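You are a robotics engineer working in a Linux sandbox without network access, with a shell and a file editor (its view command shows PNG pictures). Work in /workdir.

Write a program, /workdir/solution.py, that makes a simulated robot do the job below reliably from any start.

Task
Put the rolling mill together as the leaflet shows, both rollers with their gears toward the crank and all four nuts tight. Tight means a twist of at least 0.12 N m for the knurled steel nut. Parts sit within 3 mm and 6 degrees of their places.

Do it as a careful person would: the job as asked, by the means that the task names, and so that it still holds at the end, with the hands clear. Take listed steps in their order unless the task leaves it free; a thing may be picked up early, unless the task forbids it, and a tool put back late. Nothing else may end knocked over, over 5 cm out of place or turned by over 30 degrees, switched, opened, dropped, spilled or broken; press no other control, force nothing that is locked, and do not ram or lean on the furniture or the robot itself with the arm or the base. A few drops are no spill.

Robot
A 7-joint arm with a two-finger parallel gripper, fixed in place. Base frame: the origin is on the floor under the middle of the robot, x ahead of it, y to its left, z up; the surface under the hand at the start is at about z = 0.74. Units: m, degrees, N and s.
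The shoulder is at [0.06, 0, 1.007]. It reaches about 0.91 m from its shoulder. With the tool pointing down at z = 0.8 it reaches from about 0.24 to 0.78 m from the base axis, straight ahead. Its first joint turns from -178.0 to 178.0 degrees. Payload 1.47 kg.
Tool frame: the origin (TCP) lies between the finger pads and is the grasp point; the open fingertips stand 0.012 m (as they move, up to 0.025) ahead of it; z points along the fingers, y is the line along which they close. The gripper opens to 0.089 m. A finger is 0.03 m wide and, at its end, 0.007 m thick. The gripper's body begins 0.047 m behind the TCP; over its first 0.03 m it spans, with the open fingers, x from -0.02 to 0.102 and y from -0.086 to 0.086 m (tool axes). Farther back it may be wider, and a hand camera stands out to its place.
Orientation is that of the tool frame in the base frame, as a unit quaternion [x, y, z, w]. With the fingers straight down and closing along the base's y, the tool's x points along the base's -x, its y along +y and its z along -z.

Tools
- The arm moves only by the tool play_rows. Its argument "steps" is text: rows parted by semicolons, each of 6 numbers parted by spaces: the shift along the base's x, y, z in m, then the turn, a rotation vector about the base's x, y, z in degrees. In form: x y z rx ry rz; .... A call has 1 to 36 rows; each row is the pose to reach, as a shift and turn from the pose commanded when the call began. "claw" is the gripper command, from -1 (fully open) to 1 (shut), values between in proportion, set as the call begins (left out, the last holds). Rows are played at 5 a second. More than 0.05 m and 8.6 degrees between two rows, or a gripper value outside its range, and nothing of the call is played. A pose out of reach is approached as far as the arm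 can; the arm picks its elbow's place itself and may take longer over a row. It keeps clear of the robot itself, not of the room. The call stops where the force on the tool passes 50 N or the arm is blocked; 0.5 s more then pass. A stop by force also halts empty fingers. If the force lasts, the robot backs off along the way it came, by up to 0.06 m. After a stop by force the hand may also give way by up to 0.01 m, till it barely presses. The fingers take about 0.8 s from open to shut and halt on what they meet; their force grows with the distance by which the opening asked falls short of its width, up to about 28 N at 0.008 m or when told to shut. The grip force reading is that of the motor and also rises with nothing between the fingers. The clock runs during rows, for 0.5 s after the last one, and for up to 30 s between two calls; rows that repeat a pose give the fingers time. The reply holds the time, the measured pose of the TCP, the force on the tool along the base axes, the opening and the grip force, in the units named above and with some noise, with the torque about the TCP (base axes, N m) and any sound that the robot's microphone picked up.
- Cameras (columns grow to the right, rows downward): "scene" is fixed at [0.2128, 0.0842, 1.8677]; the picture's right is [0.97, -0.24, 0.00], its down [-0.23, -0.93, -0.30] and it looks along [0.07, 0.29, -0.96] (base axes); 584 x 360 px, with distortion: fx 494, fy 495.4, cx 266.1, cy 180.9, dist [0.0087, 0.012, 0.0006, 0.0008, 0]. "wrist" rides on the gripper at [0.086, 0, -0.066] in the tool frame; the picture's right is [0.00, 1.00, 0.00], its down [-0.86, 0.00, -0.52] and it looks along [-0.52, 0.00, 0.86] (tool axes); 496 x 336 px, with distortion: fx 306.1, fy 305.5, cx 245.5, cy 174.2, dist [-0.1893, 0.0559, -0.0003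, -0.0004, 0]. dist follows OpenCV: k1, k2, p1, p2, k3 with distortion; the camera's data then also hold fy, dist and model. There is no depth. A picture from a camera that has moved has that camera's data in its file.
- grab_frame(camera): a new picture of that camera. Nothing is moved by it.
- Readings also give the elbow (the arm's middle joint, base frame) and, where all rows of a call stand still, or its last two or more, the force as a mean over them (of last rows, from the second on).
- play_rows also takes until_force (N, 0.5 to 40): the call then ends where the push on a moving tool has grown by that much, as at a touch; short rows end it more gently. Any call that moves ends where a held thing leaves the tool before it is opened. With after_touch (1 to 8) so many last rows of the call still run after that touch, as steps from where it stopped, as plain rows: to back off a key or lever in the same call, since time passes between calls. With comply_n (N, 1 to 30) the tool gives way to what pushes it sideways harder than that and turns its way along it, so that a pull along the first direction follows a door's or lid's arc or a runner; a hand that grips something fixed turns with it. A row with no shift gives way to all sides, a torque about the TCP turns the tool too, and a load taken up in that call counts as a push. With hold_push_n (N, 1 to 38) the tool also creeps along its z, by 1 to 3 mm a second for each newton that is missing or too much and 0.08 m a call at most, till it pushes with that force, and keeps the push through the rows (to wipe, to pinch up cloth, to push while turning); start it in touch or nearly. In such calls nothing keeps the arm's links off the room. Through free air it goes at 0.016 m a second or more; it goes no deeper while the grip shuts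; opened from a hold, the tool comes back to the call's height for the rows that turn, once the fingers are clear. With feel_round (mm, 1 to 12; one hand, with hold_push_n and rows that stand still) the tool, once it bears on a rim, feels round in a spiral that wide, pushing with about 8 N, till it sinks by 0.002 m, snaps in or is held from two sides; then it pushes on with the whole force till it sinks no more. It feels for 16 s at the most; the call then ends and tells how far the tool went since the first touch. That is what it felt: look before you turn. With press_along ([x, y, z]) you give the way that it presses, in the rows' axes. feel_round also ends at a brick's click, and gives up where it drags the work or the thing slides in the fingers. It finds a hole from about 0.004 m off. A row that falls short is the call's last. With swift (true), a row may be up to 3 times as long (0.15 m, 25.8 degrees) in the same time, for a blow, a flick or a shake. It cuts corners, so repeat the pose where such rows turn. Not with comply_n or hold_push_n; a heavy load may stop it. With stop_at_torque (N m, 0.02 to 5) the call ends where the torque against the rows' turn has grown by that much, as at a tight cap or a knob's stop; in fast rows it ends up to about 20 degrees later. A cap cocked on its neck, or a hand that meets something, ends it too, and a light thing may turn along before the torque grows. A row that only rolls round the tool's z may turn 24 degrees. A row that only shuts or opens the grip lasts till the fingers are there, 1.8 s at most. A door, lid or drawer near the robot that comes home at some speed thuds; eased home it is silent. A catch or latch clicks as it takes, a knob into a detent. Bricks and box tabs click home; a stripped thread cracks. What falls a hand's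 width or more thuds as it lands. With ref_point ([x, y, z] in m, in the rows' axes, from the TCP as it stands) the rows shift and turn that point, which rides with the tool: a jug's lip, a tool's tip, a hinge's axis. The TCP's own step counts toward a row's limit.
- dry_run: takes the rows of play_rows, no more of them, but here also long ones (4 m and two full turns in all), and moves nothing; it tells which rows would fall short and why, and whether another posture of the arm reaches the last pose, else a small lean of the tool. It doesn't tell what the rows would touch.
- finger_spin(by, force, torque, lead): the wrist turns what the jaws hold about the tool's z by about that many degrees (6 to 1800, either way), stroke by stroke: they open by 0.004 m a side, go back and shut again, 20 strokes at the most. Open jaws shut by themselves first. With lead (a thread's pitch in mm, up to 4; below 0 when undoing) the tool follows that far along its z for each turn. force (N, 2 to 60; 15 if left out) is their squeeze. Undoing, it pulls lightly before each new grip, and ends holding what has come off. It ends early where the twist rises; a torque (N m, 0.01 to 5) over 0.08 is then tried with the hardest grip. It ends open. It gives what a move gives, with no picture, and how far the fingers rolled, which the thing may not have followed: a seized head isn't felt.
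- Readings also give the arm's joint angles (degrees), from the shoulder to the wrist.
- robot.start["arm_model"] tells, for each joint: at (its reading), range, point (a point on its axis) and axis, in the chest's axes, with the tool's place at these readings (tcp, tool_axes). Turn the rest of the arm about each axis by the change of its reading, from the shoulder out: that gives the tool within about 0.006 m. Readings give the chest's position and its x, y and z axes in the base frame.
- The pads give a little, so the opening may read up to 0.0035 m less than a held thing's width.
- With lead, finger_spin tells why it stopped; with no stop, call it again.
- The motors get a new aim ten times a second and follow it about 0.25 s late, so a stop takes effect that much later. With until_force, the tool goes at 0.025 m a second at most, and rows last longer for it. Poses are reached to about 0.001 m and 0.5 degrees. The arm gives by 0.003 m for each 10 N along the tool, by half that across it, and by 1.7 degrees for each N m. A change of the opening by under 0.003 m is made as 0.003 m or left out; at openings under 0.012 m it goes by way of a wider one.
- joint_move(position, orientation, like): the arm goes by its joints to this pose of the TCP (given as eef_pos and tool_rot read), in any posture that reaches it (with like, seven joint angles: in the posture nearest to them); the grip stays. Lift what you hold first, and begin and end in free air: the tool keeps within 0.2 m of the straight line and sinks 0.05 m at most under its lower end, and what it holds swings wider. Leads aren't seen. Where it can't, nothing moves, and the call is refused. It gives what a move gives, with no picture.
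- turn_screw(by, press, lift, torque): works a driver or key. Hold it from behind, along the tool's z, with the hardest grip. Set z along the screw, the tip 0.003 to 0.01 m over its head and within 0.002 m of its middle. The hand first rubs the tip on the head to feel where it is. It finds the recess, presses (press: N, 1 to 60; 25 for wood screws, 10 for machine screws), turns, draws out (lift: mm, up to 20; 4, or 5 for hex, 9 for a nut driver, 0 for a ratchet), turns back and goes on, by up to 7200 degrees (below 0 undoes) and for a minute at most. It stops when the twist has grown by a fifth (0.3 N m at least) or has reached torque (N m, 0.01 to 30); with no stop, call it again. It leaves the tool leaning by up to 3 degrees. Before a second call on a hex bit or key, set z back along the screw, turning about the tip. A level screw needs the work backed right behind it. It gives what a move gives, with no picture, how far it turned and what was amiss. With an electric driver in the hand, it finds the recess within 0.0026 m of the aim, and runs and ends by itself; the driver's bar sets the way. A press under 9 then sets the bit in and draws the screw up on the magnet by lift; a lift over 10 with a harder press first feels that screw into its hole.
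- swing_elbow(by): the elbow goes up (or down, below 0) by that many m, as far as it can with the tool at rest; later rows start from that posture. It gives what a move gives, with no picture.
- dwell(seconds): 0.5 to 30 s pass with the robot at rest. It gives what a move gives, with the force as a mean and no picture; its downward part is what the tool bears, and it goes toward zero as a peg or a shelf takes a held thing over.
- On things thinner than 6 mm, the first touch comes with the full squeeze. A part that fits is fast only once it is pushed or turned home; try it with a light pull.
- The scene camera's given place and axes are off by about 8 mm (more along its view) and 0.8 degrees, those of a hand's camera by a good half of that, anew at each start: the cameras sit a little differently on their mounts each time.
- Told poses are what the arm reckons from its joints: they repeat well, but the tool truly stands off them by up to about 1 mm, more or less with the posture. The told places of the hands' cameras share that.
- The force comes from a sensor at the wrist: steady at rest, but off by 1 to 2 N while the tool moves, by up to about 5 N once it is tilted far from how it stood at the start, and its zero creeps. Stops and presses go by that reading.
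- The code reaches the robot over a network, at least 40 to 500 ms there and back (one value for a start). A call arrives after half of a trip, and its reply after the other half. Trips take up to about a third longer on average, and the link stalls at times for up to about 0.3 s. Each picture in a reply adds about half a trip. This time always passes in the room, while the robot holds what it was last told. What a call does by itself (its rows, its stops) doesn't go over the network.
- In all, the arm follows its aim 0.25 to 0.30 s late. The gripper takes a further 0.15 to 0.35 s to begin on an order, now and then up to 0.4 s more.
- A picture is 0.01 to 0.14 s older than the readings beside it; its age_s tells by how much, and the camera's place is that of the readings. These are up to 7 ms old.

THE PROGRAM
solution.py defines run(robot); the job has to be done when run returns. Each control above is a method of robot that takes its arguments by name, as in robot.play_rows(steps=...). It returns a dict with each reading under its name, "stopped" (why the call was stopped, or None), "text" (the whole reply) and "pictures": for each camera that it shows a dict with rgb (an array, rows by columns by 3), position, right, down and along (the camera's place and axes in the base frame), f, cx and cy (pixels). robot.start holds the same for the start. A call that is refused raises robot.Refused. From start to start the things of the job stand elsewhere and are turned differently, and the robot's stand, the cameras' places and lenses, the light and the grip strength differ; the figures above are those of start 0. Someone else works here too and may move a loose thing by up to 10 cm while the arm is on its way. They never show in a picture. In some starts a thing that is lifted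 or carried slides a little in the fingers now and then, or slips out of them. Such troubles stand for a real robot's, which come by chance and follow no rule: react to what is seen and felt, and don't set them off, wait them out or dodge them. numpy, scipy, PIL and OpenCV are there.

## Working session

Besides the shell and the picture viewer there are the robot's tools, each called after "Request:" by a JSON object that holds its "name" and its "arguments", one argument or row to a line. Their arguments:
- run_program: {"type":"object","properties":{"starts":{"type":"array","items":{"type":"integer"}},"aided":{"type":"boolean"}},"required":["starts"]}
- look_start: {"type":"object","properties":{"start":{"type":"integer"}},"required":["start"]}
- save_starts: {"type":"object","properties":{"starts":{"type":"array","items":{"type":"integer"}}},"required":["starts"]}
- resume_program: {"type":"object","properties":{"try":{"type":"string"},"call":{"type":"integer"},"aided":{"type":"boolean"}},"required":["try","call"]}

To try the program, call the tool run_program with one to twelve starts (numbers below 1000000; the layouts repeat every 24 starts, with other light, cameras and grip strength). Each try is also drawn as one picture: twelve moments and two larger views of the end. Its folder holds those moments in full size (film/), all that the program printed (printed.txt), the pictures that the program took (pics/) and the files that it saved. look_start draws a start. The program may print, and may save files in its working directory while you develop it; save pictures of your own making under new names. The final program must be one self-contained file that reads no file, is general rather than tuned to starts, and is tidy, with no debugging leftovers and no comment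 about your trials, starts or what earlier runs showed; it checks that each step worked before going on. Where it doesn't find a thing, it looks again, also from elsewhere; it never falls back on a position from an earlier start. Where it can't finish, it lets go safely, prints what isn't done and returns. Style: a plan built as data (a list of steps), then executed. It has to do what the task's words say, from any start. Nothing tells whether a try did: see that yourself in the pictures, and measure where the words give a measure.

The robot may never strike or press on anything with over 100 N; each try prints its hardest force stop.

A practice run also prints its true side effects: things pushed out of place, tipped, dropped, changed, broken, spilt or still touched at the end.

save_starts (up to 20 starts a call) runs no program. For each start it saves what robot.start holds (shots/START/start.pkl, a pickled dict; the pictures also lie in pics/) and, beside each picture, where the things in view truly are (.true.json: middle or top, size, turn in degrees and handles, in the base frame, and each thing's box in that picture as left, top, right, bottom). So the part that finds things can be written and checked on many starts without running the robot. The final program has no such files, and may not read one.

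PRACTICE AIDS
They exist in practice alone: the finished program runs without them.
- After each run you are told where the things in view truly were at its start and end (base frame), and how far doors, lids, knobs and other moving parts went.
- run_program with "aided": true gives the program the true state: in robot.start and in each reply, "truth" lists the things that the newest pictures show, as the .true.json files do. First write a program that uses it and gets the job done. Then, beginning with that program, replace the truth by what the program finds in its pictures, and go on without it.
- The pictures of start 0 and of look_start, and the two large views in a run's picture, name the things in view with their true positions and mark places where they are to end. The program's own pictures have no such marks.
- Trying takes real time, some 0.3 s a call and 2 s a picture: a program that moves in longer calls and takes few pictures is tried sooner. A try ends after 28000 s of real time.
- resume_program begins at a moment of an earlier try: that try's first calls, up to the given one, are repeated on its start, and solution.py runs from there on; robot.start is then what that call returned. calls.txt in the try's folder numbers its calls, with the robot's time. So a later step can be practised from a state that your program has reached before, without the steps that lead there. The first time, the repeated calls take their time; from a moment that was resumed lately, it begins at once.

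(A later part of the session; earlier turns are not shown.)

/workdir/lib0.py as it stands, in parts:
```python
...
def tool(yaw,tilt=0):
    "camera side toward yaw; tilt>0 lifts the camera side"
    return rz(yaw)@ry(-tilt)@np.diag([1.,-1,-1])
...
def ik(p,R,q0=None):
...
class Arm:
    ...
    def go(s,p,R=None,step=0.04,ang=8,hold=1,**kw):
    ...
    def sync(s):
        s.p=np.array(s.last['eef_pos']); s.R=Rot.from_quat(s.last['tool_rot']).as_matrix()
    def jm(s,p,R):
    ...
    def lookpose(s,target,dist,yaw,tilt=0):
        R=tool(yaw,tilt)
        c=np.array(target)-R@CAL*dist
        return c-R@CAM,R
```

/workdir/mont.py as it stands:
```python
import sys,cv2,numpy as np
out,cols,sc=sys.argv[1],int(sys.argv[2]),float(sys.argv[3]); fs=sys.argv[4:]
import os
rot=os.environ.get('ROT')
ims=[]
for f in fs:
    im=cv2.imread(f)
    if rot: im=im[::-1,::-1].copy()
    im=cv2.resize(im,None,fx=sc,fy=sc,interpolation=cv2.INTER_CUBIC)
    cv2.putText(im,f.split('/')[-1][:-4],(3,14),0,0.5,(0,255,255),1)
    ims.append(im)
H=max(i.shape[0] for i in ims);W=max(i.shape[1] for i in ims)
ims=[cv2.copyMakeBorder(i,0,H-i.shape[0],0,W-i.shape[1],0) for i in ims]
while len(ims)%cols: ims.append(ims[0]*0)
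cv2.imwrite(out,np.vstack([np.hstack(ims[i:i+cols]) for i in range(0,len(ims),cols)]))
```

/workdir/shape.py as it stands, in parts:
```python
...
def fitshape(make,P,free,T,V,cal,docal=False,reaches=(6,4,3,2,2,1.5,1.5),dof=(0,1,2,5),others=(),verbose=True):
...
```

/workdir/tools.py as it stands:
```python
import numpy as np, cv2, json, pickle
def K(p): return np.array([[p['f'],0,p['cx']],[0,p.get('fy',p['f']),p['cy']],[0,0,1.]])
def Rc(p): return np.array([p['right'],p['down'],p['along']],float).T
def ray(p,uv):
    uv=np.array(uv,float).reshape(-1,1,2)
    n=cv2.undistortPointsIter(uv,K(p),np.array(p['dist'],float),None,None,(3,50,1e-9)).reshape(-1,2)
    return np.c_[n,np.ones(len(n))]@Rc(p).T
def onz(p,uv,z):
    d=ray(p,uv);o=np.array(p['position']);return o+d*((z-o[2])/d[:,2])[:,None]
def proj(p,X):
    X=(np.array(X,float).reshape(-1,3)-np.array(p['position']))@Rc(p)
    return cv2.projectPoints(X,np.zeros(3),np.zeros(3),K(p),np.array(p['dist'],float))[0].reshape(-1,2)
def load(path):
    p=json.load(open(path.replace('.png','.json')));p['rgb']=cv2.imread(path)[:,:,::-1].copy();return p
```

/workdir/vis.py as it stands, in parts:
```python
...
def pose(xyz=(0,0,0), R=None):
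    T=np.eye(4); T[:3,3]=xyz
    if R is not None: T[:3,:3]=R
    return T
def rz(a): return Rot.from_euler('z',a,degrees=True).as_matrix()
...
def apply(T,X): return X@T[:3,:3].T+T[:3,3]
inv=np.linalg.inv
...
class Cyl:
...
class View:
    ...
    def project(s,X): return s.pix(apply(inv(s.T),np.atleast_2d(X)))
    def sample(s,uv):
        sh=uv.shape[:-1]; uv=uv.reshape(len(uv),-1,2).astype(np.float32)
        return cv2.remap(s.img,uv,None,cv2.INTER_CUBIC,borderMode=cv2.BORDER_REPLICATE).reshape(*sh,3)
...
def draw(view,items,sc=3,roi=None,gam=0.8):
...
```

View /workdir/v/m.png

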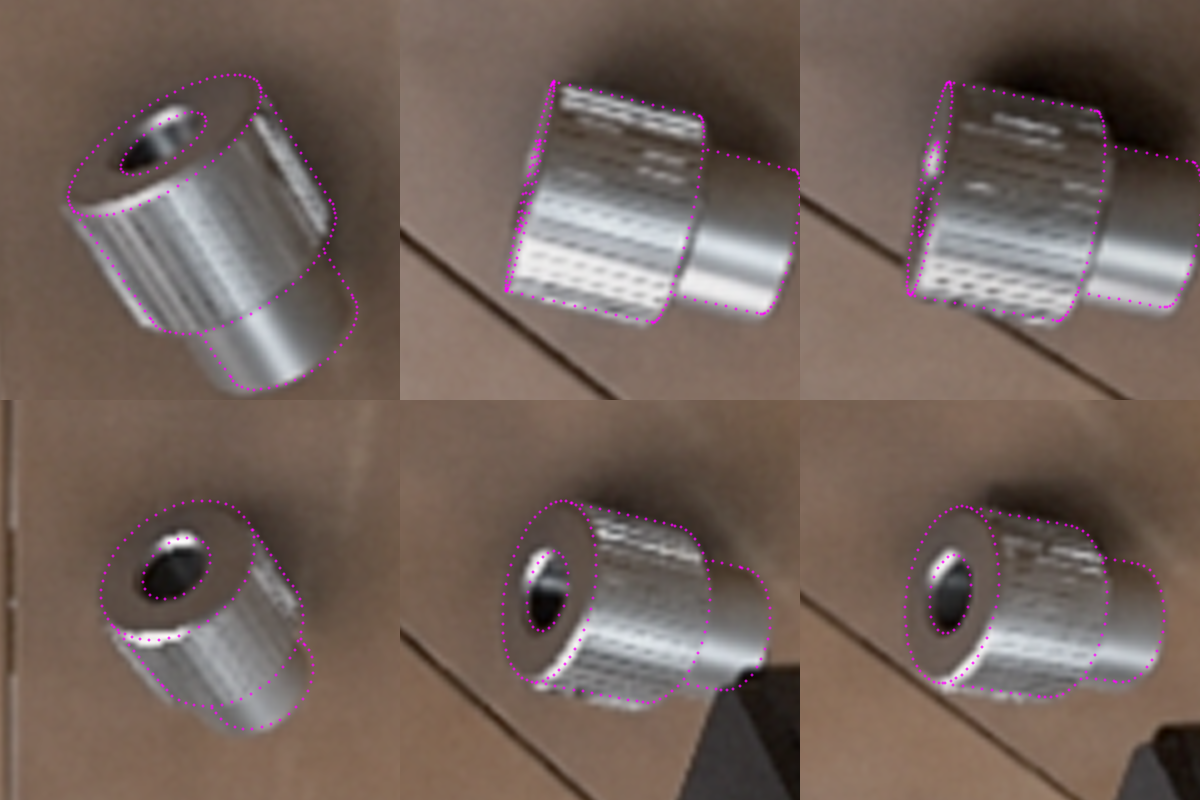

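```bash
cd /workdir; cat lib0.py > solution.py; cat >> solution.py <<'E'
import pickle
def claw(w): return float(np.clip(1-w/0.0445,-1,1))
def run(robot):
    a=Arm(robot); log=[]
    def rd(t):
        l=a.last; print(t,l['clock'],l['eef_pos'],l['wrist_force'],l['ft_torque'],l['width'],l['grip_force'],l['stopped'])
    def pic(c='wrist'):
        r=robot.grab_frame(camera=c); log.append(dict(last={k:v for k,v in a.last.items() if k!='pictures'},pic=r['pictures'][c]))
    R=tool(-59.7)
    a.jm([0.36,-0.3,0.95],R)
    for w in [0.089,0.04,0.021,0.0]:
        a.go([0.345,-0.31,0.775 if w<.08 else .765],claw=claw(w),hold=4);rd('above')
        a.go(a.p-[0,0,.02],step=0.001,until_force=3);rd('touch');a.sync()
        a.go(a.p+[0,0,.02])
    a.go([0.3974,-0.2869,0.85],claw=claw(.034))
    a.go([0.3974,-0.2869,0.7655],step=.02,hold=2);rd('down');pic()
    a.go(a.p,claw=1,hold=5);rd('grip');pic()
    a.go(a.p+[0,0,.2]);rd('up');pic()
    R2=tool(-90,90)
    # nut centre is 0.0155 ahead of the TCP
    post=np.array([0.4858,-0.0239,0.8675])
    p=post-R2[:,2]*0.0155
    a.jm(p+[0,0,.12],R2);pic();pic('scene')
    a.go(p+[0,0,.023],hold=2);rd('hover');pic()
    a.go(p+[0,0,.002],step=.001,until_force=5);rd('in');pic();print(a.last['text'])
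    a.go(a.p,claw=claw(.032),hold=4);rd('open');pic()
    a.go(a.p+[0,0,.04]);pic()
    a.go(a.p+[0,0,.06]);a.jm(post+[0,0,.1],tool(90));pic()
    pickle.dump(log,open('log.pkl','wb'))
E
```

```text
(no output)
```

Request:
{"name": "run_program", "arguments": {
  "starts": [3]
}}

```text
start 3: the program ran to its end; ended at 56 s after 34 calls; force stops 0; side effects: none; picture: runs/006_start3/film.png
truly, at the start (base frame, m): tall bronze bearing middle [0.536, 0.261, 0.753], turned -119.0 degrees; low brass bearing middle [0.509, 0.149, 0.748], turned 79.0 degrees; dark bearing cap middle [0.603, 0.145, 0.749], turned -147.0 degrees; tall bronze bearing middle [0.433, 0.286, 0.753], turned -143.0 degrees; low brass bearing middle [0.365, 0.21, 0.748], turned -175.0 degrees; dark bearing cap middle [0.407, 0.116, 0.749], turned -96.0 degrees; steel roller middle [0.51, -0.375, 0.765], turned -2.0 degrees; steel roller middle [0.584, -0.375, 0.765], turned -2.0 degrees; red spring middle [0.653, 0.057, 0.75], turned 1.0 degrees; red spring middle [0.428, 0.168, 0.75], turned 14.0 degrees; red spring middle [0.545, 0.012, 0.75], turned -118.0 degrees; red spring middle [0.539, 0.094, 0.75], turned 38.0 degrees; green top bridge middle [0.404, -0.003, 0.752], turned -64.0 degrees; small brass gear middle [0.417, -0.355, 0.752], turned -143.0 degrees; small brass gear middle [0.464, -0.22, 0.752], turned 23.0 degrees; large gear with handle middle [0.342, -0.187, 0.766], turned -126.0 degrees
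truly, at the end (base frame, m): tall bronze bearing middle [0.536, 0.261, 0.753], turned -119.0 degrees; low brass bearing middle [0.509, 0.149, 0.748], turned 79.0 degrees; dark bearing cap middle [0.603, 0.145, 0.749], turned -147.0 degrees; tall bronze bearing middle [0.433, 0.286, 0.753], turned -143.0 degrees; low brass bearing middle [0.365, 0.21, 0.748], turned -175.0 degrees; dark bearing cap middle [0.407, 0.116, 0.749], turned -96.0 degrees; steel roller middle [0.51, -0.375, 0.765], turned -2.0 degrees; steel roller middle [0.584, -0.375, 0.765], turned -2.0 degrees; red spring middle [0.653, 0.057, 0.75], turned 1.0 degrees; red spring middle [0.428, 0.168, 0.75], turned 14.0 degrees; red spring middle [0.545, 0.012, 0.75], turned -118.0 degrees; red spring middle [0.539, 0.094, 0.75], turned 38.0 degrees; green top bridge middle [0.404, -0.003, 0.752], turned -64.0 degrees; small brass gear middle [0.417, -0.355, 0.752], turned -143.0 degrees; small brass gear middle [0.464, -0.22, 0.752], turned 23.0 degrees; large gear with handle middle [0.342, -0.187, 0.766], turned -126.0 degrees
tool got
touch 26.0 [0.3455, -0.3101, 0.7635] [0.1, -0.2, 0.5] [0.03, 0.0, 0.0] 0.0 23.1 stopped in row 15: the force on the tool changed by as much as was asked; the commanded pose now lies on the row's line, as far along as the tool got
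down 30.6 [0.3969, -0.2865, 0.7656] [-0.1, 0.1, 0.1] [-0.01, -0.01, 0.0] 0.034 0.0 None
grip 33.2 [0.3968, -0.2865, 0.7657] [0.0, 0.1, 0.3] [-0.03, 0.0, 0.01] 0.02 28.3 None
up 35.4 [0.3969, -0.286, 0.9655] [0.1, 0.0, -0.6] [0.0, 0.01, 0.01] 0.02 28.3 None
jm [ 0.4858 -0.0084  0.9875] [ 32.1  23.5   0.  115.3 -64.8 110.5 143.4] [0.4856, -0.0076, 0.9874] [31.7, 23.3, 0.5, 115.4, -64.8, 110.5, 143.5] 39.4 None
hover 41.4 [0.4859, -0.0087, 0.8903] [-0.3, 1.1, 0.0] [0.06, 0.03, 0.16] 0.02 27.5 None
STOP stopped in row 13: the force on the tool changed by as much as was asked; the commanded pose now lies on the row's line, as far along as the tool got clock: 44.8
eef_pos: [0.4866, -0.0086, 0.8818]
tool_rot: [0.5, -0.5, 0.5, 0.5]
wrist_force: [0.2, 1.2, 0.7]
ft_torque: [0.07, 0.03, 0.2]
width: 0.02
grip_force: 27.8
joint angles: [31.4, 37.6, -0.1, 112.3, -62.4, 105.1, 153.6]
elbow: [0.2482, 0.115, 1.2072]
joints allow a turn about the tool's z of: [20.0, -330.0]
chest position: [-0.0002, -0.0, 1.007]
chest axes: [[1.0, 0.0, 0.0], [0.0, 1.0, 0.0], [0.0, 0.0, 1.0]]
stopped in row 13: the force on the tool changed by as much as was asked; the commanded pose now lies on the row's line, as far along as the tool got
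in 44.8 [0.4866, -0.0086, 0.8818] [0.2, 1.2, 0.7] [0.07, 0.03, 0.2] 0.02 27.8 stopped in row 13: the force on the tool changed by as much as was asked; the commanded pose now lies on the row's line, as far along as the tool got
clock: 44.8
eef_pos: [0.4866, -0.0086, 0.8818]
tool_rot: [0.5, -0.5, 0.5, 0.5]
wrist_force: [0.2, 1.2, 0.7]
ft_torque: [0.07, 0.03, 0.2]
width: 0.02
grip_force: 27.8
joint angles: [31.4, 37.6, -0.1, 112.3, -62.4, 105.1, 153.6]
elbow: [0.2482, 0.115, 1.2072]
joints allow a turn about the tool's z of: [20.0, -330.0]
chest position: [-0.0002, -0.0, 1.007]
chest axes: [[1.0, 0.0, 0.0], [0.0, 1.0, 0.0], [0.0, 0.0, 1.0]]
stopped in row 13: the force on the tool changed by as much as was asked; the commanded pose now lies on the row's line, as far along as the tool got
open 47.0 [0.4854, -0.0087, 0.8819] [-0.2, 1.1, 0.5] [0.07, 0.03, 0.16] 0.0324 0.2 None
jm [ 0.4858 -0.0239  0.9675] [ -3.2  -8.    0.  125.7   0.   62.4 -93.2] [0.4861, -0.024, 0.9677] [2.2, -7.9, -5.3, 125.4, -0.7, 62.6, -92.7] 55.4 None
```

```bash
cd /workdir; grep -E '^(touch|above)' runs/006_start3/printed.txt | cut -c1-110; F=($(ls runs/006_start3/pics/*.png)); python3 mont.py v/m.png 4 1 ${F[@]:2:12}
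```

```text
above 6.1 [0.3449, -0.3098, 0.7653] [-0.7, -0.4, 1.8] [0.02, -0.08, 0.0] 0.0893 0.9 None
touch 7.5 [0.3445, -0.3097, 0.7638] [-0.9, -0.8, 1.6] [0.07, -0.08, 0.0] 0.0887 0.0 stopped in row 4: the forc
above 10.4 [0.3453, -0.3102, 0.7744] [-0.1, -0.1, 0.1] [0.01, -0.02, -0.01] 0.0396 0.0 None
touch 13.7 [0.3455, -0.3106, 0.7634] [-0.2, -0.2, 0.3] [0.03, -0.01, 0.0] 0.0396 0.0 stopped in row 14: the fo
above 16.5 [0.3444, -0.3098, 0.7755] [0.0, 0.0, 0.1] [-0.02, 0.01, 0.0] 0.0209 0.1 None
touch 19.8 [0.3448, -0.31, 0.7646] [0.0, -0.2, 0.4] [0.01, 0.0, 0.0] 0.0209 0.1 stopped in row 13: the force o
above 22.5 [0.3451, -0.3096, 0.7746] [0.1, -0.1, 0.0] [0.01, 0.01, 0.01] 0.0 23.0 None
touch 26.0 [0.3455, -0.3101, 0.7635] [0.1, -0.2, 0.5] [0.03, 0.0, 0.0] 0.0 23.1 stopped in row 15: the force o
```

View /workdir/v/m.png

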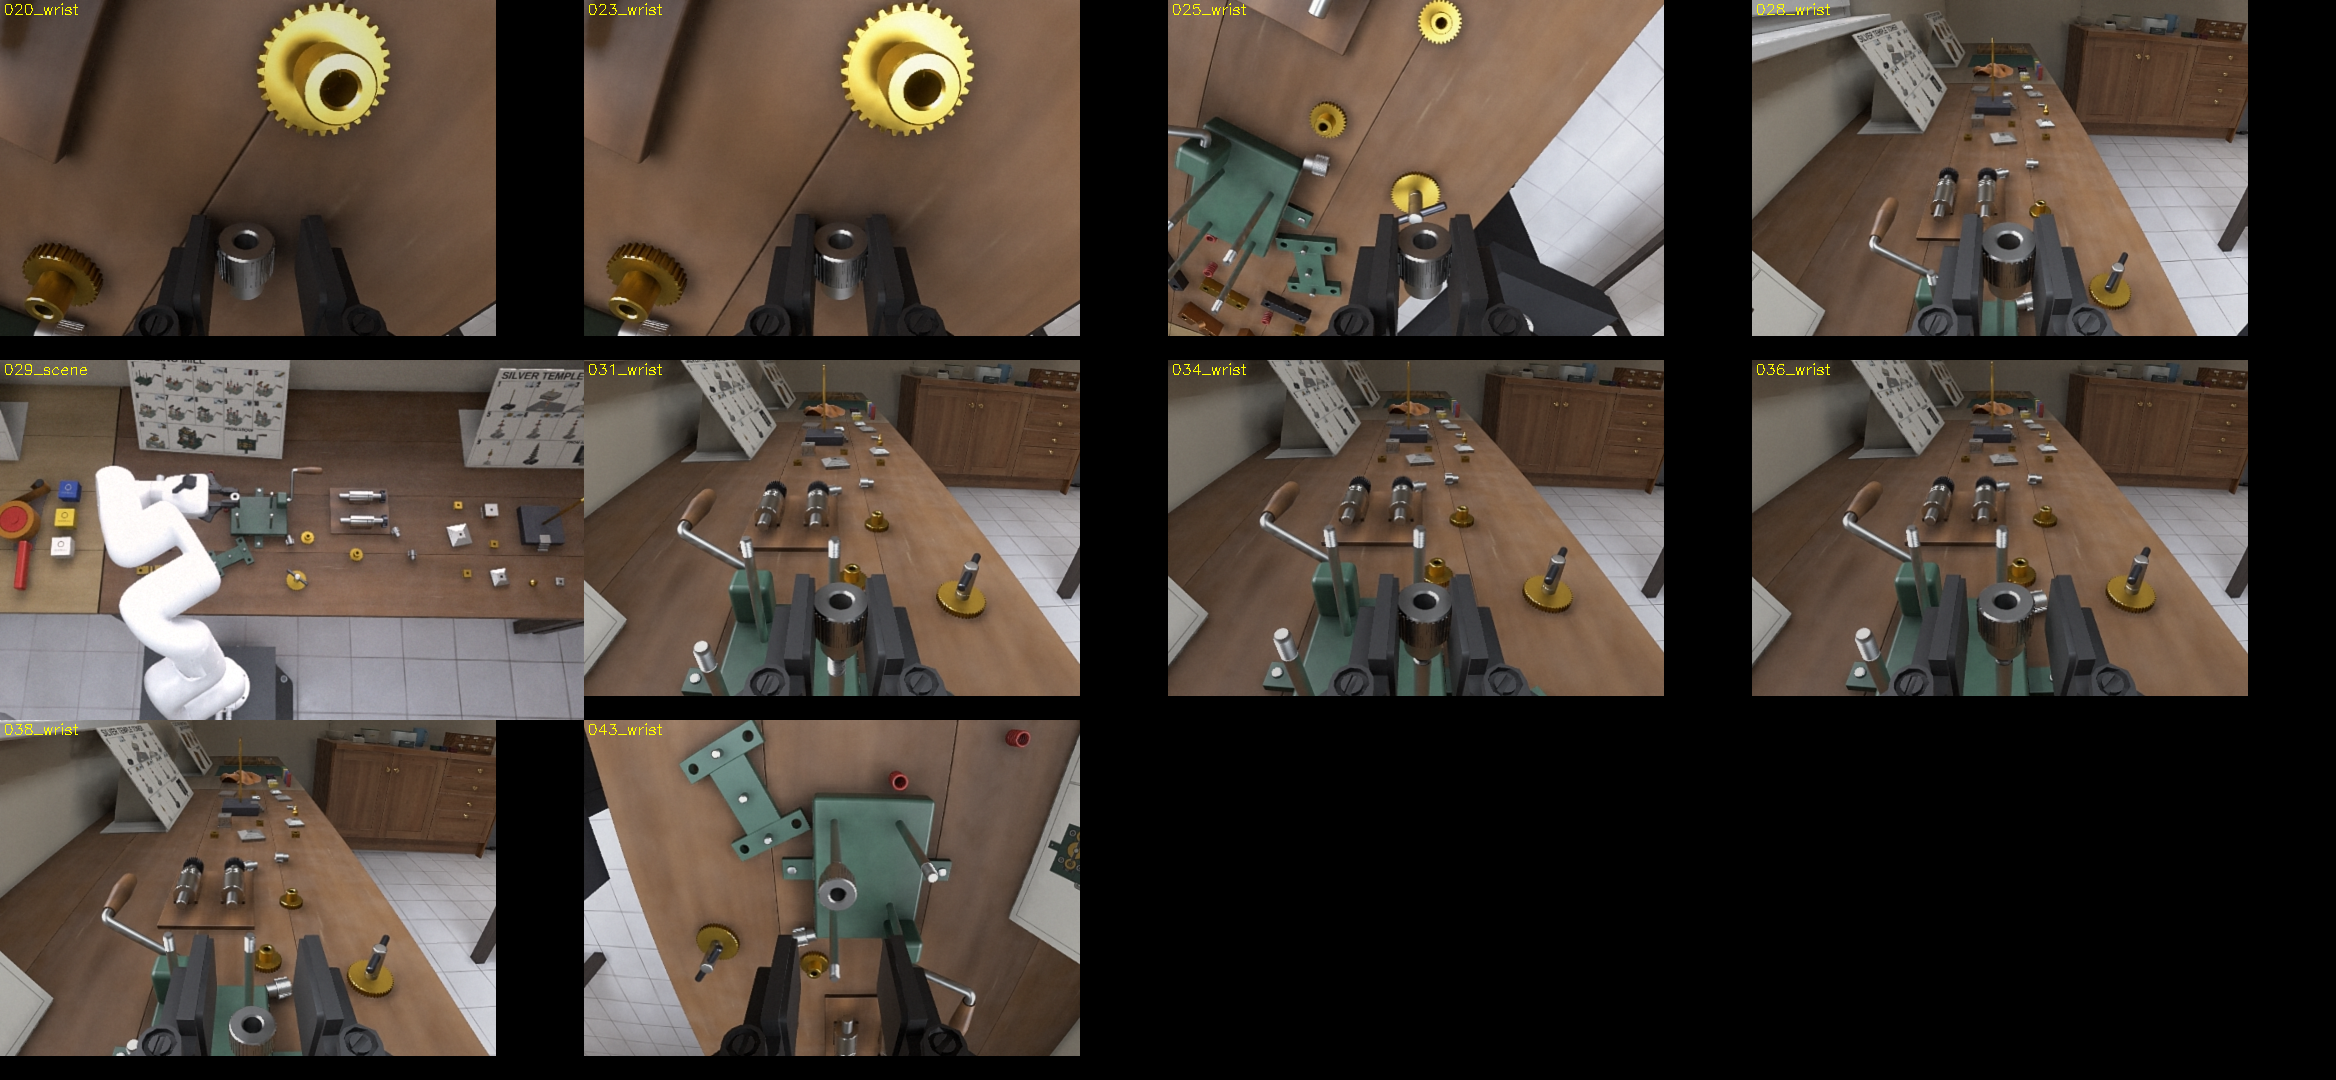

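```bash
cd /workdir; cat lib0.py > solution.py; cat >> solution.py <<'E'
import pickle
def claw(w): return float(np.clip(1-w/0.0445,-1,1))
def run(robot):
    if 'eef_pos' not in robot.start: robot.start=robot.dwell(seconds=0.5)
    a=Arm(robot); log=[]
    def rd(t):
        l=a.last; print(t,l['clock'],l['eef_pos'],l['wrist_force'],l['ft_torque'],l['width'],l['grip_force'],l['stopped'])
    def pic(c='wrist'):
        r=robot.grab_frame(camera=c); log.append(dict(last={k:v for k,v in a.last.items() if k!='pictures'},pic=r['pictures'][c]))
    a.go([0.4858,-0.0239,0.9015],tool(90),hold=2);rd('down');pic()
    for by in [360,360,720,1800,1800]:
        a.last=robot.finger_spin(by=by,force=15,torque=0.2,lead=1.25);print(a.last['text'],[k for k in a.last]);pic()
    pickle.dump(log,open('log.pkl','wb'))
E
```

```text
(no output)
```

Request:
{"name": "resume_program", "arguments": {
  "try": "runs/006_start3",
  "call": 34
}}

```text
start 3: the program ran to its end; ended at 224 s after 12 calls; force stops 0; side effects: none; picture: runs/007_start3/film.png
truly, at the start (base frame, m): tall bronze bearing middle [0.536, 0.261, 0.753], turned -119.0 degrees; low brass bearing middle [0.509, 0.149, 0.748], turned 79.0 degrees; dark bearing cap middle [0.603, 0.145, 0.749], turned -147.0 degrees; tall bronze bearing middle [0.433, 0.286, 0.753], turned -143.0 degrees; low brass bearing middle [0.365, 0.21, 0.748], turned -175.0 degrees; dark bearing cap middle [0.407, 0.116, 0.749], turned -96.0 degrees; steel roller middle [0.51, -0.375, 0.765], turned -2.0 degrees; steel roller middle [0.584, -0.375, 0.765], turned -2.0 degrees; red spring middle [0.653, 0.057, 0.75], turned 1.0 degrees; red spring middle [0.428, 0.168, 0.75], turned 14.0 degrees; red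 spring middle [0.545, 0.012, 0.75], turned -118.0 degrees; red spring middle [0.539, 0.094, 0.75], turned 38.0 degrees; green top bridge middle [0.404, -0.003, 0.752], turned -64.0 degrees; small brass gear middle [0.417, -0.355, 0.752], turned -143.0 degrees; small brass gear middle [0.464, -0.22, 0.752], turned 23.0 degrees; large gear with handle middle [0.342, -0.187, 0.766], turned -126.0 degrees
truly, at the end (base frame, m): tall bronze bearing middle [0.536, 0.261, 0.753], turned -119.0 degrees; low brass bearing middle [0.509, 0.149, 0.748], turned 79.0 degrees; dark bearing cap middle [0.603, 0.145, 0.749], turned -147.0 degrees; tall bronze bearing middle [0.433, 0.286, 0.753], turned -143.0 degrees; low brass bearing middle [0.365, 0.21, 0.748], turned -175.0 degrees; dark bearing cap middle [0.407, 0.116, 0.749], turned -96.0 degrees; steel roller middle [0.51, -0.375, 0.765], turned -2.0 degrees; steel roller middle [0.584, -0.375, 0.765], turned -2.0 degrees; red spring middle [0.653, 0.057, 0.75], turned 1.0 degrees; red spring middle [0.428, 0.168, 0.75], turned 14.0 degrees; red spring middle [0.545, 0.012, 0.75], turned -118.0 degrees; red spring middle [0.539, 0.094, 0.75], turned 38.0 degrees; green top bridge middle [0.404, -0.003, 0.752], turned -64.0 degrees; small brass gear middle [0.417, -0.355, 0.752], turned -143.0 degrees; small brass gear middle [0.464, -0.22, 0.752], turned 23.0 degrees; large gear with handle middle [0.342, -0.187, 0.766], turned -126.0 degrees
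angles: [-3.4, -3.1, 0.4, 132.3, -0.8, 50.7, 87.3]
elbow: [0.0969, -0.0021, 1.3019]
chest position: [-0.0002, -0.0, 1.007]
chest axes: [[1.0, 0.0, 0.0], [0.0, 1.0, 0.0], [0.0, 0.0, 1.0]]
fingers rolled: 360.0
strokes: 3 ['stopped', 'text', 'clock', 'eef_pos', 'tool_rot', 'wrist_force', 'mean force', 'ft_torque', 'width', 'grip_force', 'joint angles', 'elbow', 'chest position', 'chest axes', 'fingers rolled', 'strokes', 'pictures']
clock: 153.9
eef_pos: [0.4864, -0.0243, 0.8959]
tool_rot: [0.708, -0.706, 0.006, 0.01]
wrist_force: [0.2, 0.1, 0.0]
mean force: [0.27, 0.1, -0.11]
ft_torque: [-0.02, 0.03, 0.01]
width: 0.0317
grip_force: 0.0
joint angles: [-3.7, -2.6, 0.9, 132.3, -1.6, 50.6, 88.2]
elbow: [0.0989, -0.002, 1.3019]
chest position: [-0.0002, -0.0, 1.007]
chest axes: [[1.0, 0.0, 0.0], [0.0, 1.0, 0.0], [0.0, 0.0, 1.0]]
fingers rolled: 720.0
strokes: 5 ['stopped', 'text', 'clock', 'eef_pos', 'tool_rot', 'wrist_force', 'mean force', 'ft_torque', 'width', 'grip_force', 'joint angles', 'elbow', 'chest position', 'chest axes', 'fingers rolled', 'strokes', 'pictures']
clock: 211.5
eef_pos: [0.4862, -0.0246, 0.8931]
tool_rot: [0.956, -0.294, 0.001, 0.01]
wrist_force: [0.3, 0.0, 0.1]
mean force: [0.23, -0.15, -0.05]
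ft_torque: [0.0, 0.05, 0.0]
width: 0.0317
grip_force: 0.1
joint angles: [-2.5, -2.4, -0.2, 132.6, -1.6, 50.0, 32.5]
elbow: [0.0998, -0.002, 1.302]
chest position: [-0.0002, -0.0, 1.007]
chest axes: [[1.0, 0.0, 0.0], [0.0, 1.0, 0.0], [0.0, 0.0, 1.0]]
fingers rolled: 703.0
strokes: 6
stopped: the twist at the wrist rose to the torque asked for ['stopped', 'text', 'clock', 'eef_pos', 'tool_rot', 'wrist_force', 'mean force', 'ft_torque', 'width', 'grip_force', 'joint angles', 'elbow', 'chest position', 'chest axes', 'fingers rolled', 'strokes', 'pictures']
clock: 223.8
eef_pos: [0.4862, -0.0248, 0.8931]
tool_rot: [0.947, -0.322, 0.002, 0.006]
wrist_force: [0.2, 0.1, 0.1]
mean force: [0.26, -0.01, 0.04]
ft_torque: [-0.01, 0.03, 0.01]
width: 0.032
grip_force: 0.1
joint angles: [-2.7, -2.6, -0.3, 132.9, -1.0, 49.6, 35.1]
elbow: [0.0988, -0.0019, 1.302]
chest position: [-0.0002, -0.0, 1.007]
chest axes: [[1.0, 0.0, 0.0], [0.0, 1.0, 0.0], [0.0, 0.0, 1.0]]
fingers rolled: 1.0
strokes: 2
stopped: the twist at the wrist rose to the torque asked for ['stopped', 'text', 'clock', 'eef_pos', 'tool_rot', 'wrist_force', 'mean force', 'ft_torque', 'width', 'grip_force', 'joint angles', 'elbow', 'chest position', 'chest axes', 'fingers rolled', 'strokes', 'pictures']
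```

```bash
cd /workdir; grep -E '^(clock|eef_pos|down|tool_rot|mean)' runs/007_start3/printed.txt | tr '\n' ' ' | cut -c1-900; cat > m7.py <<'E'
from shape import *
import pickle
TM,cal=pickle.load(open('m4_00.pkl','rb'))
L=pickle.load(open('runs/006_start3/log.pkl','rb'))[-1:]+pickle.load(open('runs/007_start3/log.pkl','rb'))
def nut(p): return [Cyl([0,0],p['R'],-15,0,edges=1),Cyl([0,0],7.5,-25.5,-15),Cyl([0,0],p['h'],0,0)]
ims=[]
for l,z in zip(L,[.889,.889,.888,.886,.883,.881,.881]):
    v=View(l['pic']);P,T,_=fitshape(nut,dict(R=10.5,h=4.6),[],pose([.4858,-.0239,z]),[v],cal,dof=(2,),reaches=(6,4,3,2))
    ims.append(draw(v,[(nut(P),T)],4,(*v.project(T[:3,3])[0],110,130)))
cv2.imwrite('v/m.png',np.hstack(ims[:3]+ims[-2:-1]))
E
python3 m7.py | grep pose
```

```text
down 57.0 [0.4853, -0.0238, 0.9016] [0.1, 0.1, 0.0] [-0.02, 0.01, 0.0] 0.0324 0.1 None clock: 76.3 eef_pos: [0.4862, -0.0252, 0.9009] tool_rot: [0.708, -0.706, 0.002, 0.003] mean force: [0.02, 0.02, 0.02] clock: 104.5 eef_pos: [0.4864, -0.0248, 0.899] tool_rot: [0.708, -0.706, 0.004, 0.004] mean force: [0.2, 0.07, -0.16] clock: 153.9 eef_pos: [0.4864, -0.0243, 0.8959] tool_rot: [0.708, -0.706, 0.006, 0.01] mean force: [0.27, 0.1, -0.11] clock: 211.5 eef_pos: [0.4862, -0.0246, 0.8931] tool_rot: [0.956, -0.294, 0.001, 0.01] mean force: [0.23, -0.15, -0.05] clock: 223.8 eef_pos: [0.4862, -0.0248, 0.8931] tool_rot: [0.947, -0.322, 0.002, 0.006] mean force: [0.26, -0.01, 0.04] 
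pose [ 0.4858 -0.0239  0.8895] [0. 0. 0.] med res [0.53]
pose [ 0.4858 -0.0239  0.8899] [0. 0. 0.] med res [0.59]
pose [ 0.4858 -0.0239  0.8885] [0. 0. 0.] med res [0.6]
pose [ 0.4858 -0.0239  0.8874] [0. 0. 0.] med res [0.53]
pose [ 0.4858 -0.0239  0.8845] [0. 0. 0.] med res [0.54]
pose [ 0.4858 -0.0239  0.8819] [0. 0. 0.] med res [0.6]
pose [ 0.4858 -0.0239  0.882 ] [0. 0. 0.] med res [0.6]
```

View /workdir/v/m.png

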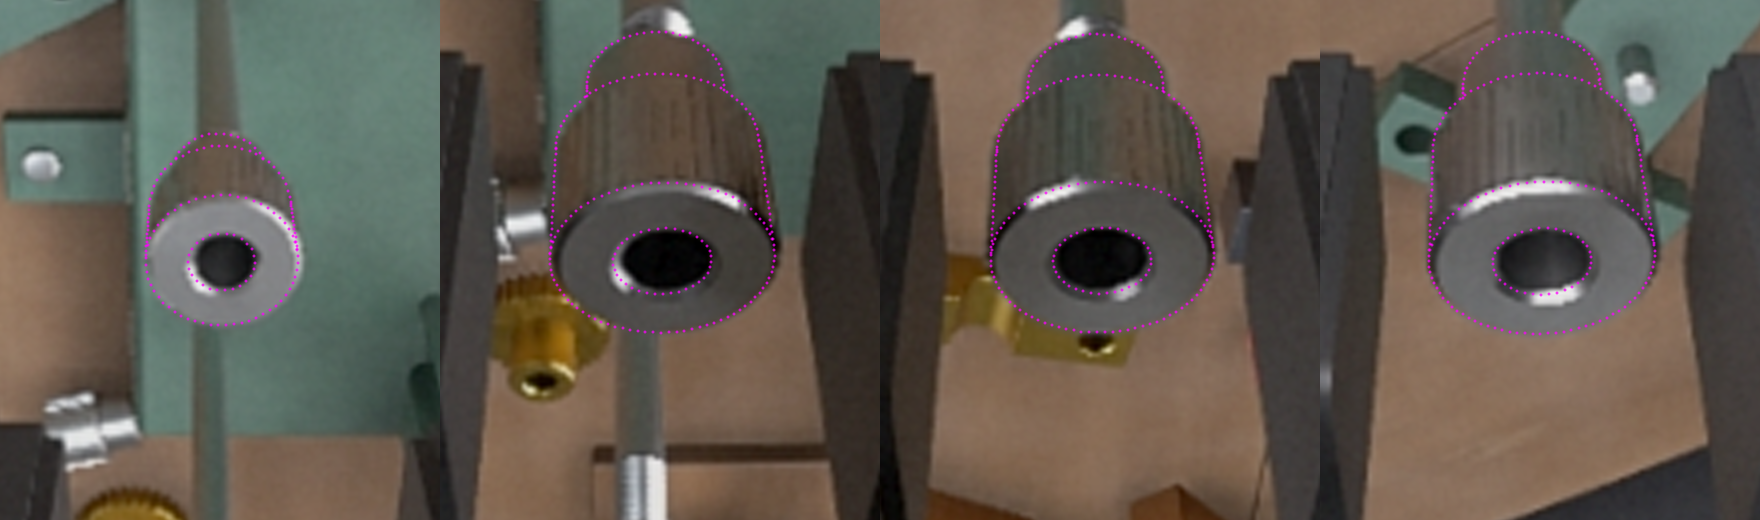

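```bash
cd /workdir
cat > m8.py <<'E'
from vis import *
from tools import onz
import pickle,json
np.set_printoptions(precision=4,suppress=True,linewidth=200)
for s in range(12):
    st=pickle.load(open(f'shots/{s}/start.pkl','rb'));v=View(st['pictures']['wrist'])
    M=inv(pose(st['eef_pos'],Rot.from_quat(st['tool_rot']).as_matrix()))@v.told
    d={}
    for c in ['scene','wrist']:
        for t in json.load(open(f'shots/{s}/pics/000_{c}.true.json'))['things']: d[(t['name'],tuple(t['centre']))]=t
    r=[t for k,t in d.items() if 'roller' in k[0]];R=rz(r[0]['yaw']+2-90);T=pose(np.array([*r[0]['centre'][:2],.74])-R@[.305,-.007,0],R)
    X=apply(inv(T),np.array([t['centre'] for t in d.values()]))
    print(s,M[:3,3],M[:3,2],v.f,v.k[:2],v.rgb.shape,'mill',T[:2,3],'uw',X.min(0)[:2].round(2),X.max(0)[:2].round(2),'rmax',max(np.hypot(t['centre'][0]-.06,t['centre'][1]) for t in d.values()).round(3))
TM,cal=pickle.load(open('m4_00.pkl','rb'))
L=pickle.load(open('runs/005_start3/log.pkl','rb'))
MOUNT=pose([.086,0,-.066],np.array([[0,1,0],[-.856,0,-.517],[-.517,0,.856]]).T)
ims=[]
for l in [L[-5],L[-3],L[-2]]:
    v=View(l['pic']);v.T=MOUNT@cal
    y,z=np.meshgrid(np.arange(-10,80,.2),np.arange(30,-50,-.2));X=np.stack([np.full(y.shape,15.),y,z],-1).reshape(-1,3)/1000
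    im=v.sample(v.project(X).reshape(*y.shape,2)).clip(0,255);im=np.ascontiguousarray((255*(im/255)**.6).astype(np.uint8)[:,:,::-1])
    for k in range(0,450,50): im[::4,k]=(0,255,255)
    for k in range(0,400,50): im[k,::4]=(0,255,255)
    ims.append(im);print(l['last']['width'])
cv2.imwrite('v/m.png',np.hstack(ims))
E
python3 m8.py
```

```text
0 [ 0.086  -0.0007 -0.0661] [-0.5153 -0.0008  0.857 ] [306.1 305.5] [-0.1893  0.0559] (336, 496, 3) mill [0.4153 0.3866] uw [-0.39 -0.23] [0.43 0.18] rmax 0.733
1 [ 0.0857  0.0007 -0.0659] [-0.5158 -0.0004  0.8567] [306.1 305.5] [-0.1893  0.0559] (336, 496, 3) mill [0.4853 0.3166] uw [-0.41 -0.2 ] [0.31 0.14] rmax 0.705
2 [ 0.086  -0.0003 -0.0662] [-0.5162 -0.0014  0.8565] [306.1 305.5] [-0.1893  0.0559] (336, 496, 3) mill [0.4853 0.3166] uw [-0.33 -0.19] [0.31 0.25] rmax 0.86
3 [ 0.0867  0.0008 -0.0661] [-0.517   0.0006  0.856 ] [306.1 305.5] [-0.1893  0.0559] (336, 496, 3) mill [ 0.517 -0.07 ] uw [-0.36 -0.17] [0.3  0.14] rmax 0.644
4 [ 0.086   0.0006 -0.0659] [-0.5183 -0.0002  0.8552] [306.1 305.5] [-0.1893  0.0559] (336, 496, 3) mill [ 0.517 -0.12 ] uw [-0.37 -0.21] [0.34 0.1 ] rmax 0.675
5 [ 0.0861 -0.0004 -0.0657] [-0.5161  0.0007  0.8565] [306.1 305.5] [-0.1893  0.0559] (336, 496, 3) mill [0.4503 0.3516] uw [-0.37 -0.16] [0.44 0.11] rmax 0.703
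6 [ 0.0869 -0.     -0.066 ] [-0.5179  0.0001  0.8554] [306.1 305.5] [-0.1893  0.0559] (336, 496, 3) mill [0.567 0.03 ] uw [-0.37 -0.24] [0.31 0.26] rmax 0.814
7 [ 0.0874  0.0001 -0.066 ] [-0.5183 -0.0012  0.8552] [306.1 305.5] [-0.1893  0.0559] (336, 496, 3) mill [ 0.2806 -0.4503] uw [-0.35 -0.18] [0.44 0.15] rmax 0.755
8 [ 0.0869  0.001  -0.0658] [-0.5174  0.0004  0.8558] [306.1 305.5] [-0.1893  0.0559] (336, 496, 3) mill [0.4853 0.4576] uw [-0.37 -0.23] [0.4  0.11] rmax 0.749
9 [ 0.0865  0.0009 -0.0662] [-0.5169 -0.0003  0.8561] [306.1 305.5] [-0.1893  0.0559] (336, 496, 3) mill [0.4853 0.3166] uw [-0.41 -0.23] [0.43 0.13] rmax 0.705
10 [ 0.0864  0.001  -0.0659] [-0.5161 -0.0007  0.8565] [306.1 305.5] [-0.1893  0.0559] (336, 496, 3) mill [0.4853 0.4576] uw [-0.42 -0.25] [0.31 0.09] rmax 0.755
11 [ 0.0862 -0.0007 -0.0659] [-0.5168 -0.      0.8561] [306.1 305.5] [-0.1893  0.0559] (336, 496, 3) mill [ 0.517 -0.02 ] uw [-0.39 -0.18] [0.3  0.21] rmax 0.76
0.0887
0.0439
0.022
```

View /workdir/v/m.png

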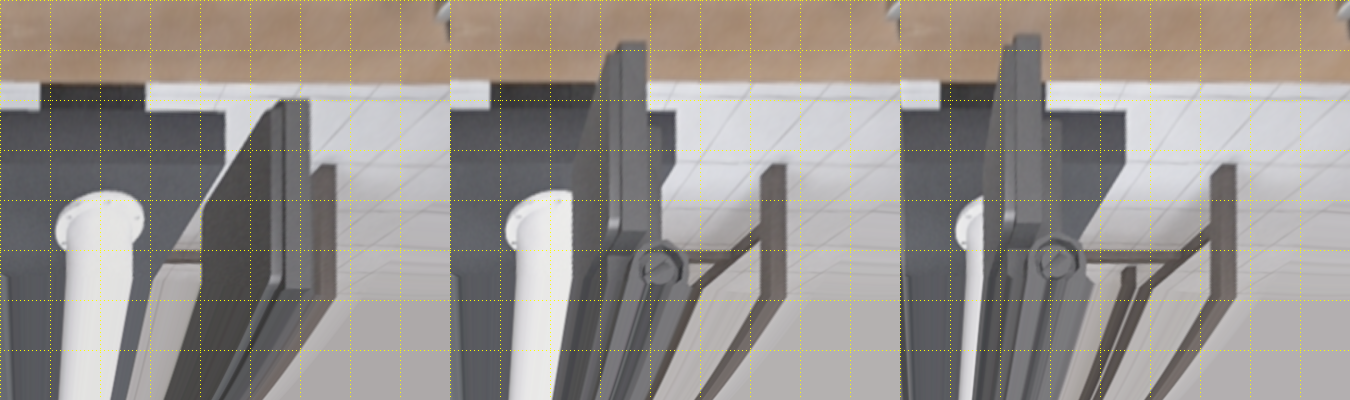

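```bash
cd /workdir
cat lib0.py > solution.py; cat >> solution.py <<'E'
def run(robot):
    a=Arm(robot)
    th=robot.start['truth']
    if isinstance(th,dict): th=th.get('things',th)
    r=sorted([t for t in th if 'roller' in t['name']],key=lambda t:np.hypot(*t['centre'][:2]))[0]
    yaw=r['yaw']+2;R=rz(yaw-90);M=np.array([*r['centre'][:2],.74])-R@[.305,-.007,0]
    print('MILL',M[0],M[1],yaw-90)
    a.go(a.p+[0,0,.03],claw=-1)
    def shot(t,d,opts):
        for dl,tilt in opts:
            p,Rt=a.lookpose(M+R@t,d,yaw+dl,tilt)
            q=ik(p,Rt)
            if q is not None and q[3]<165 and abs(q[6])<168 and a.jm(p,Rt):
                robot.grab_frame(camera='wrist');return
        print('none',t)
    for dl,d,tilt in [(135,.26,0),(90,.2,0),(90,.26,31),(30,.26,0),(-30,.26,0),(-90,.26,31),(-90,.2,0),(-135,.26,0)]:
        shot([0.01,0,.07 if d>.21 else .1],d,[(dl,tilt)])
    for u,w in [(.21,-.13),(.42,-.13),(.42,.11),(.21,.11),(0,.11),(-.21,.11),(-.42,.11),(-.42,-.13),(-.21,-.13),(0,-.13)]:
        shot([u,w,0],.33,[(0,31),(0,20),(0,10),(0,0)])
E
```

```text
(no output)
```

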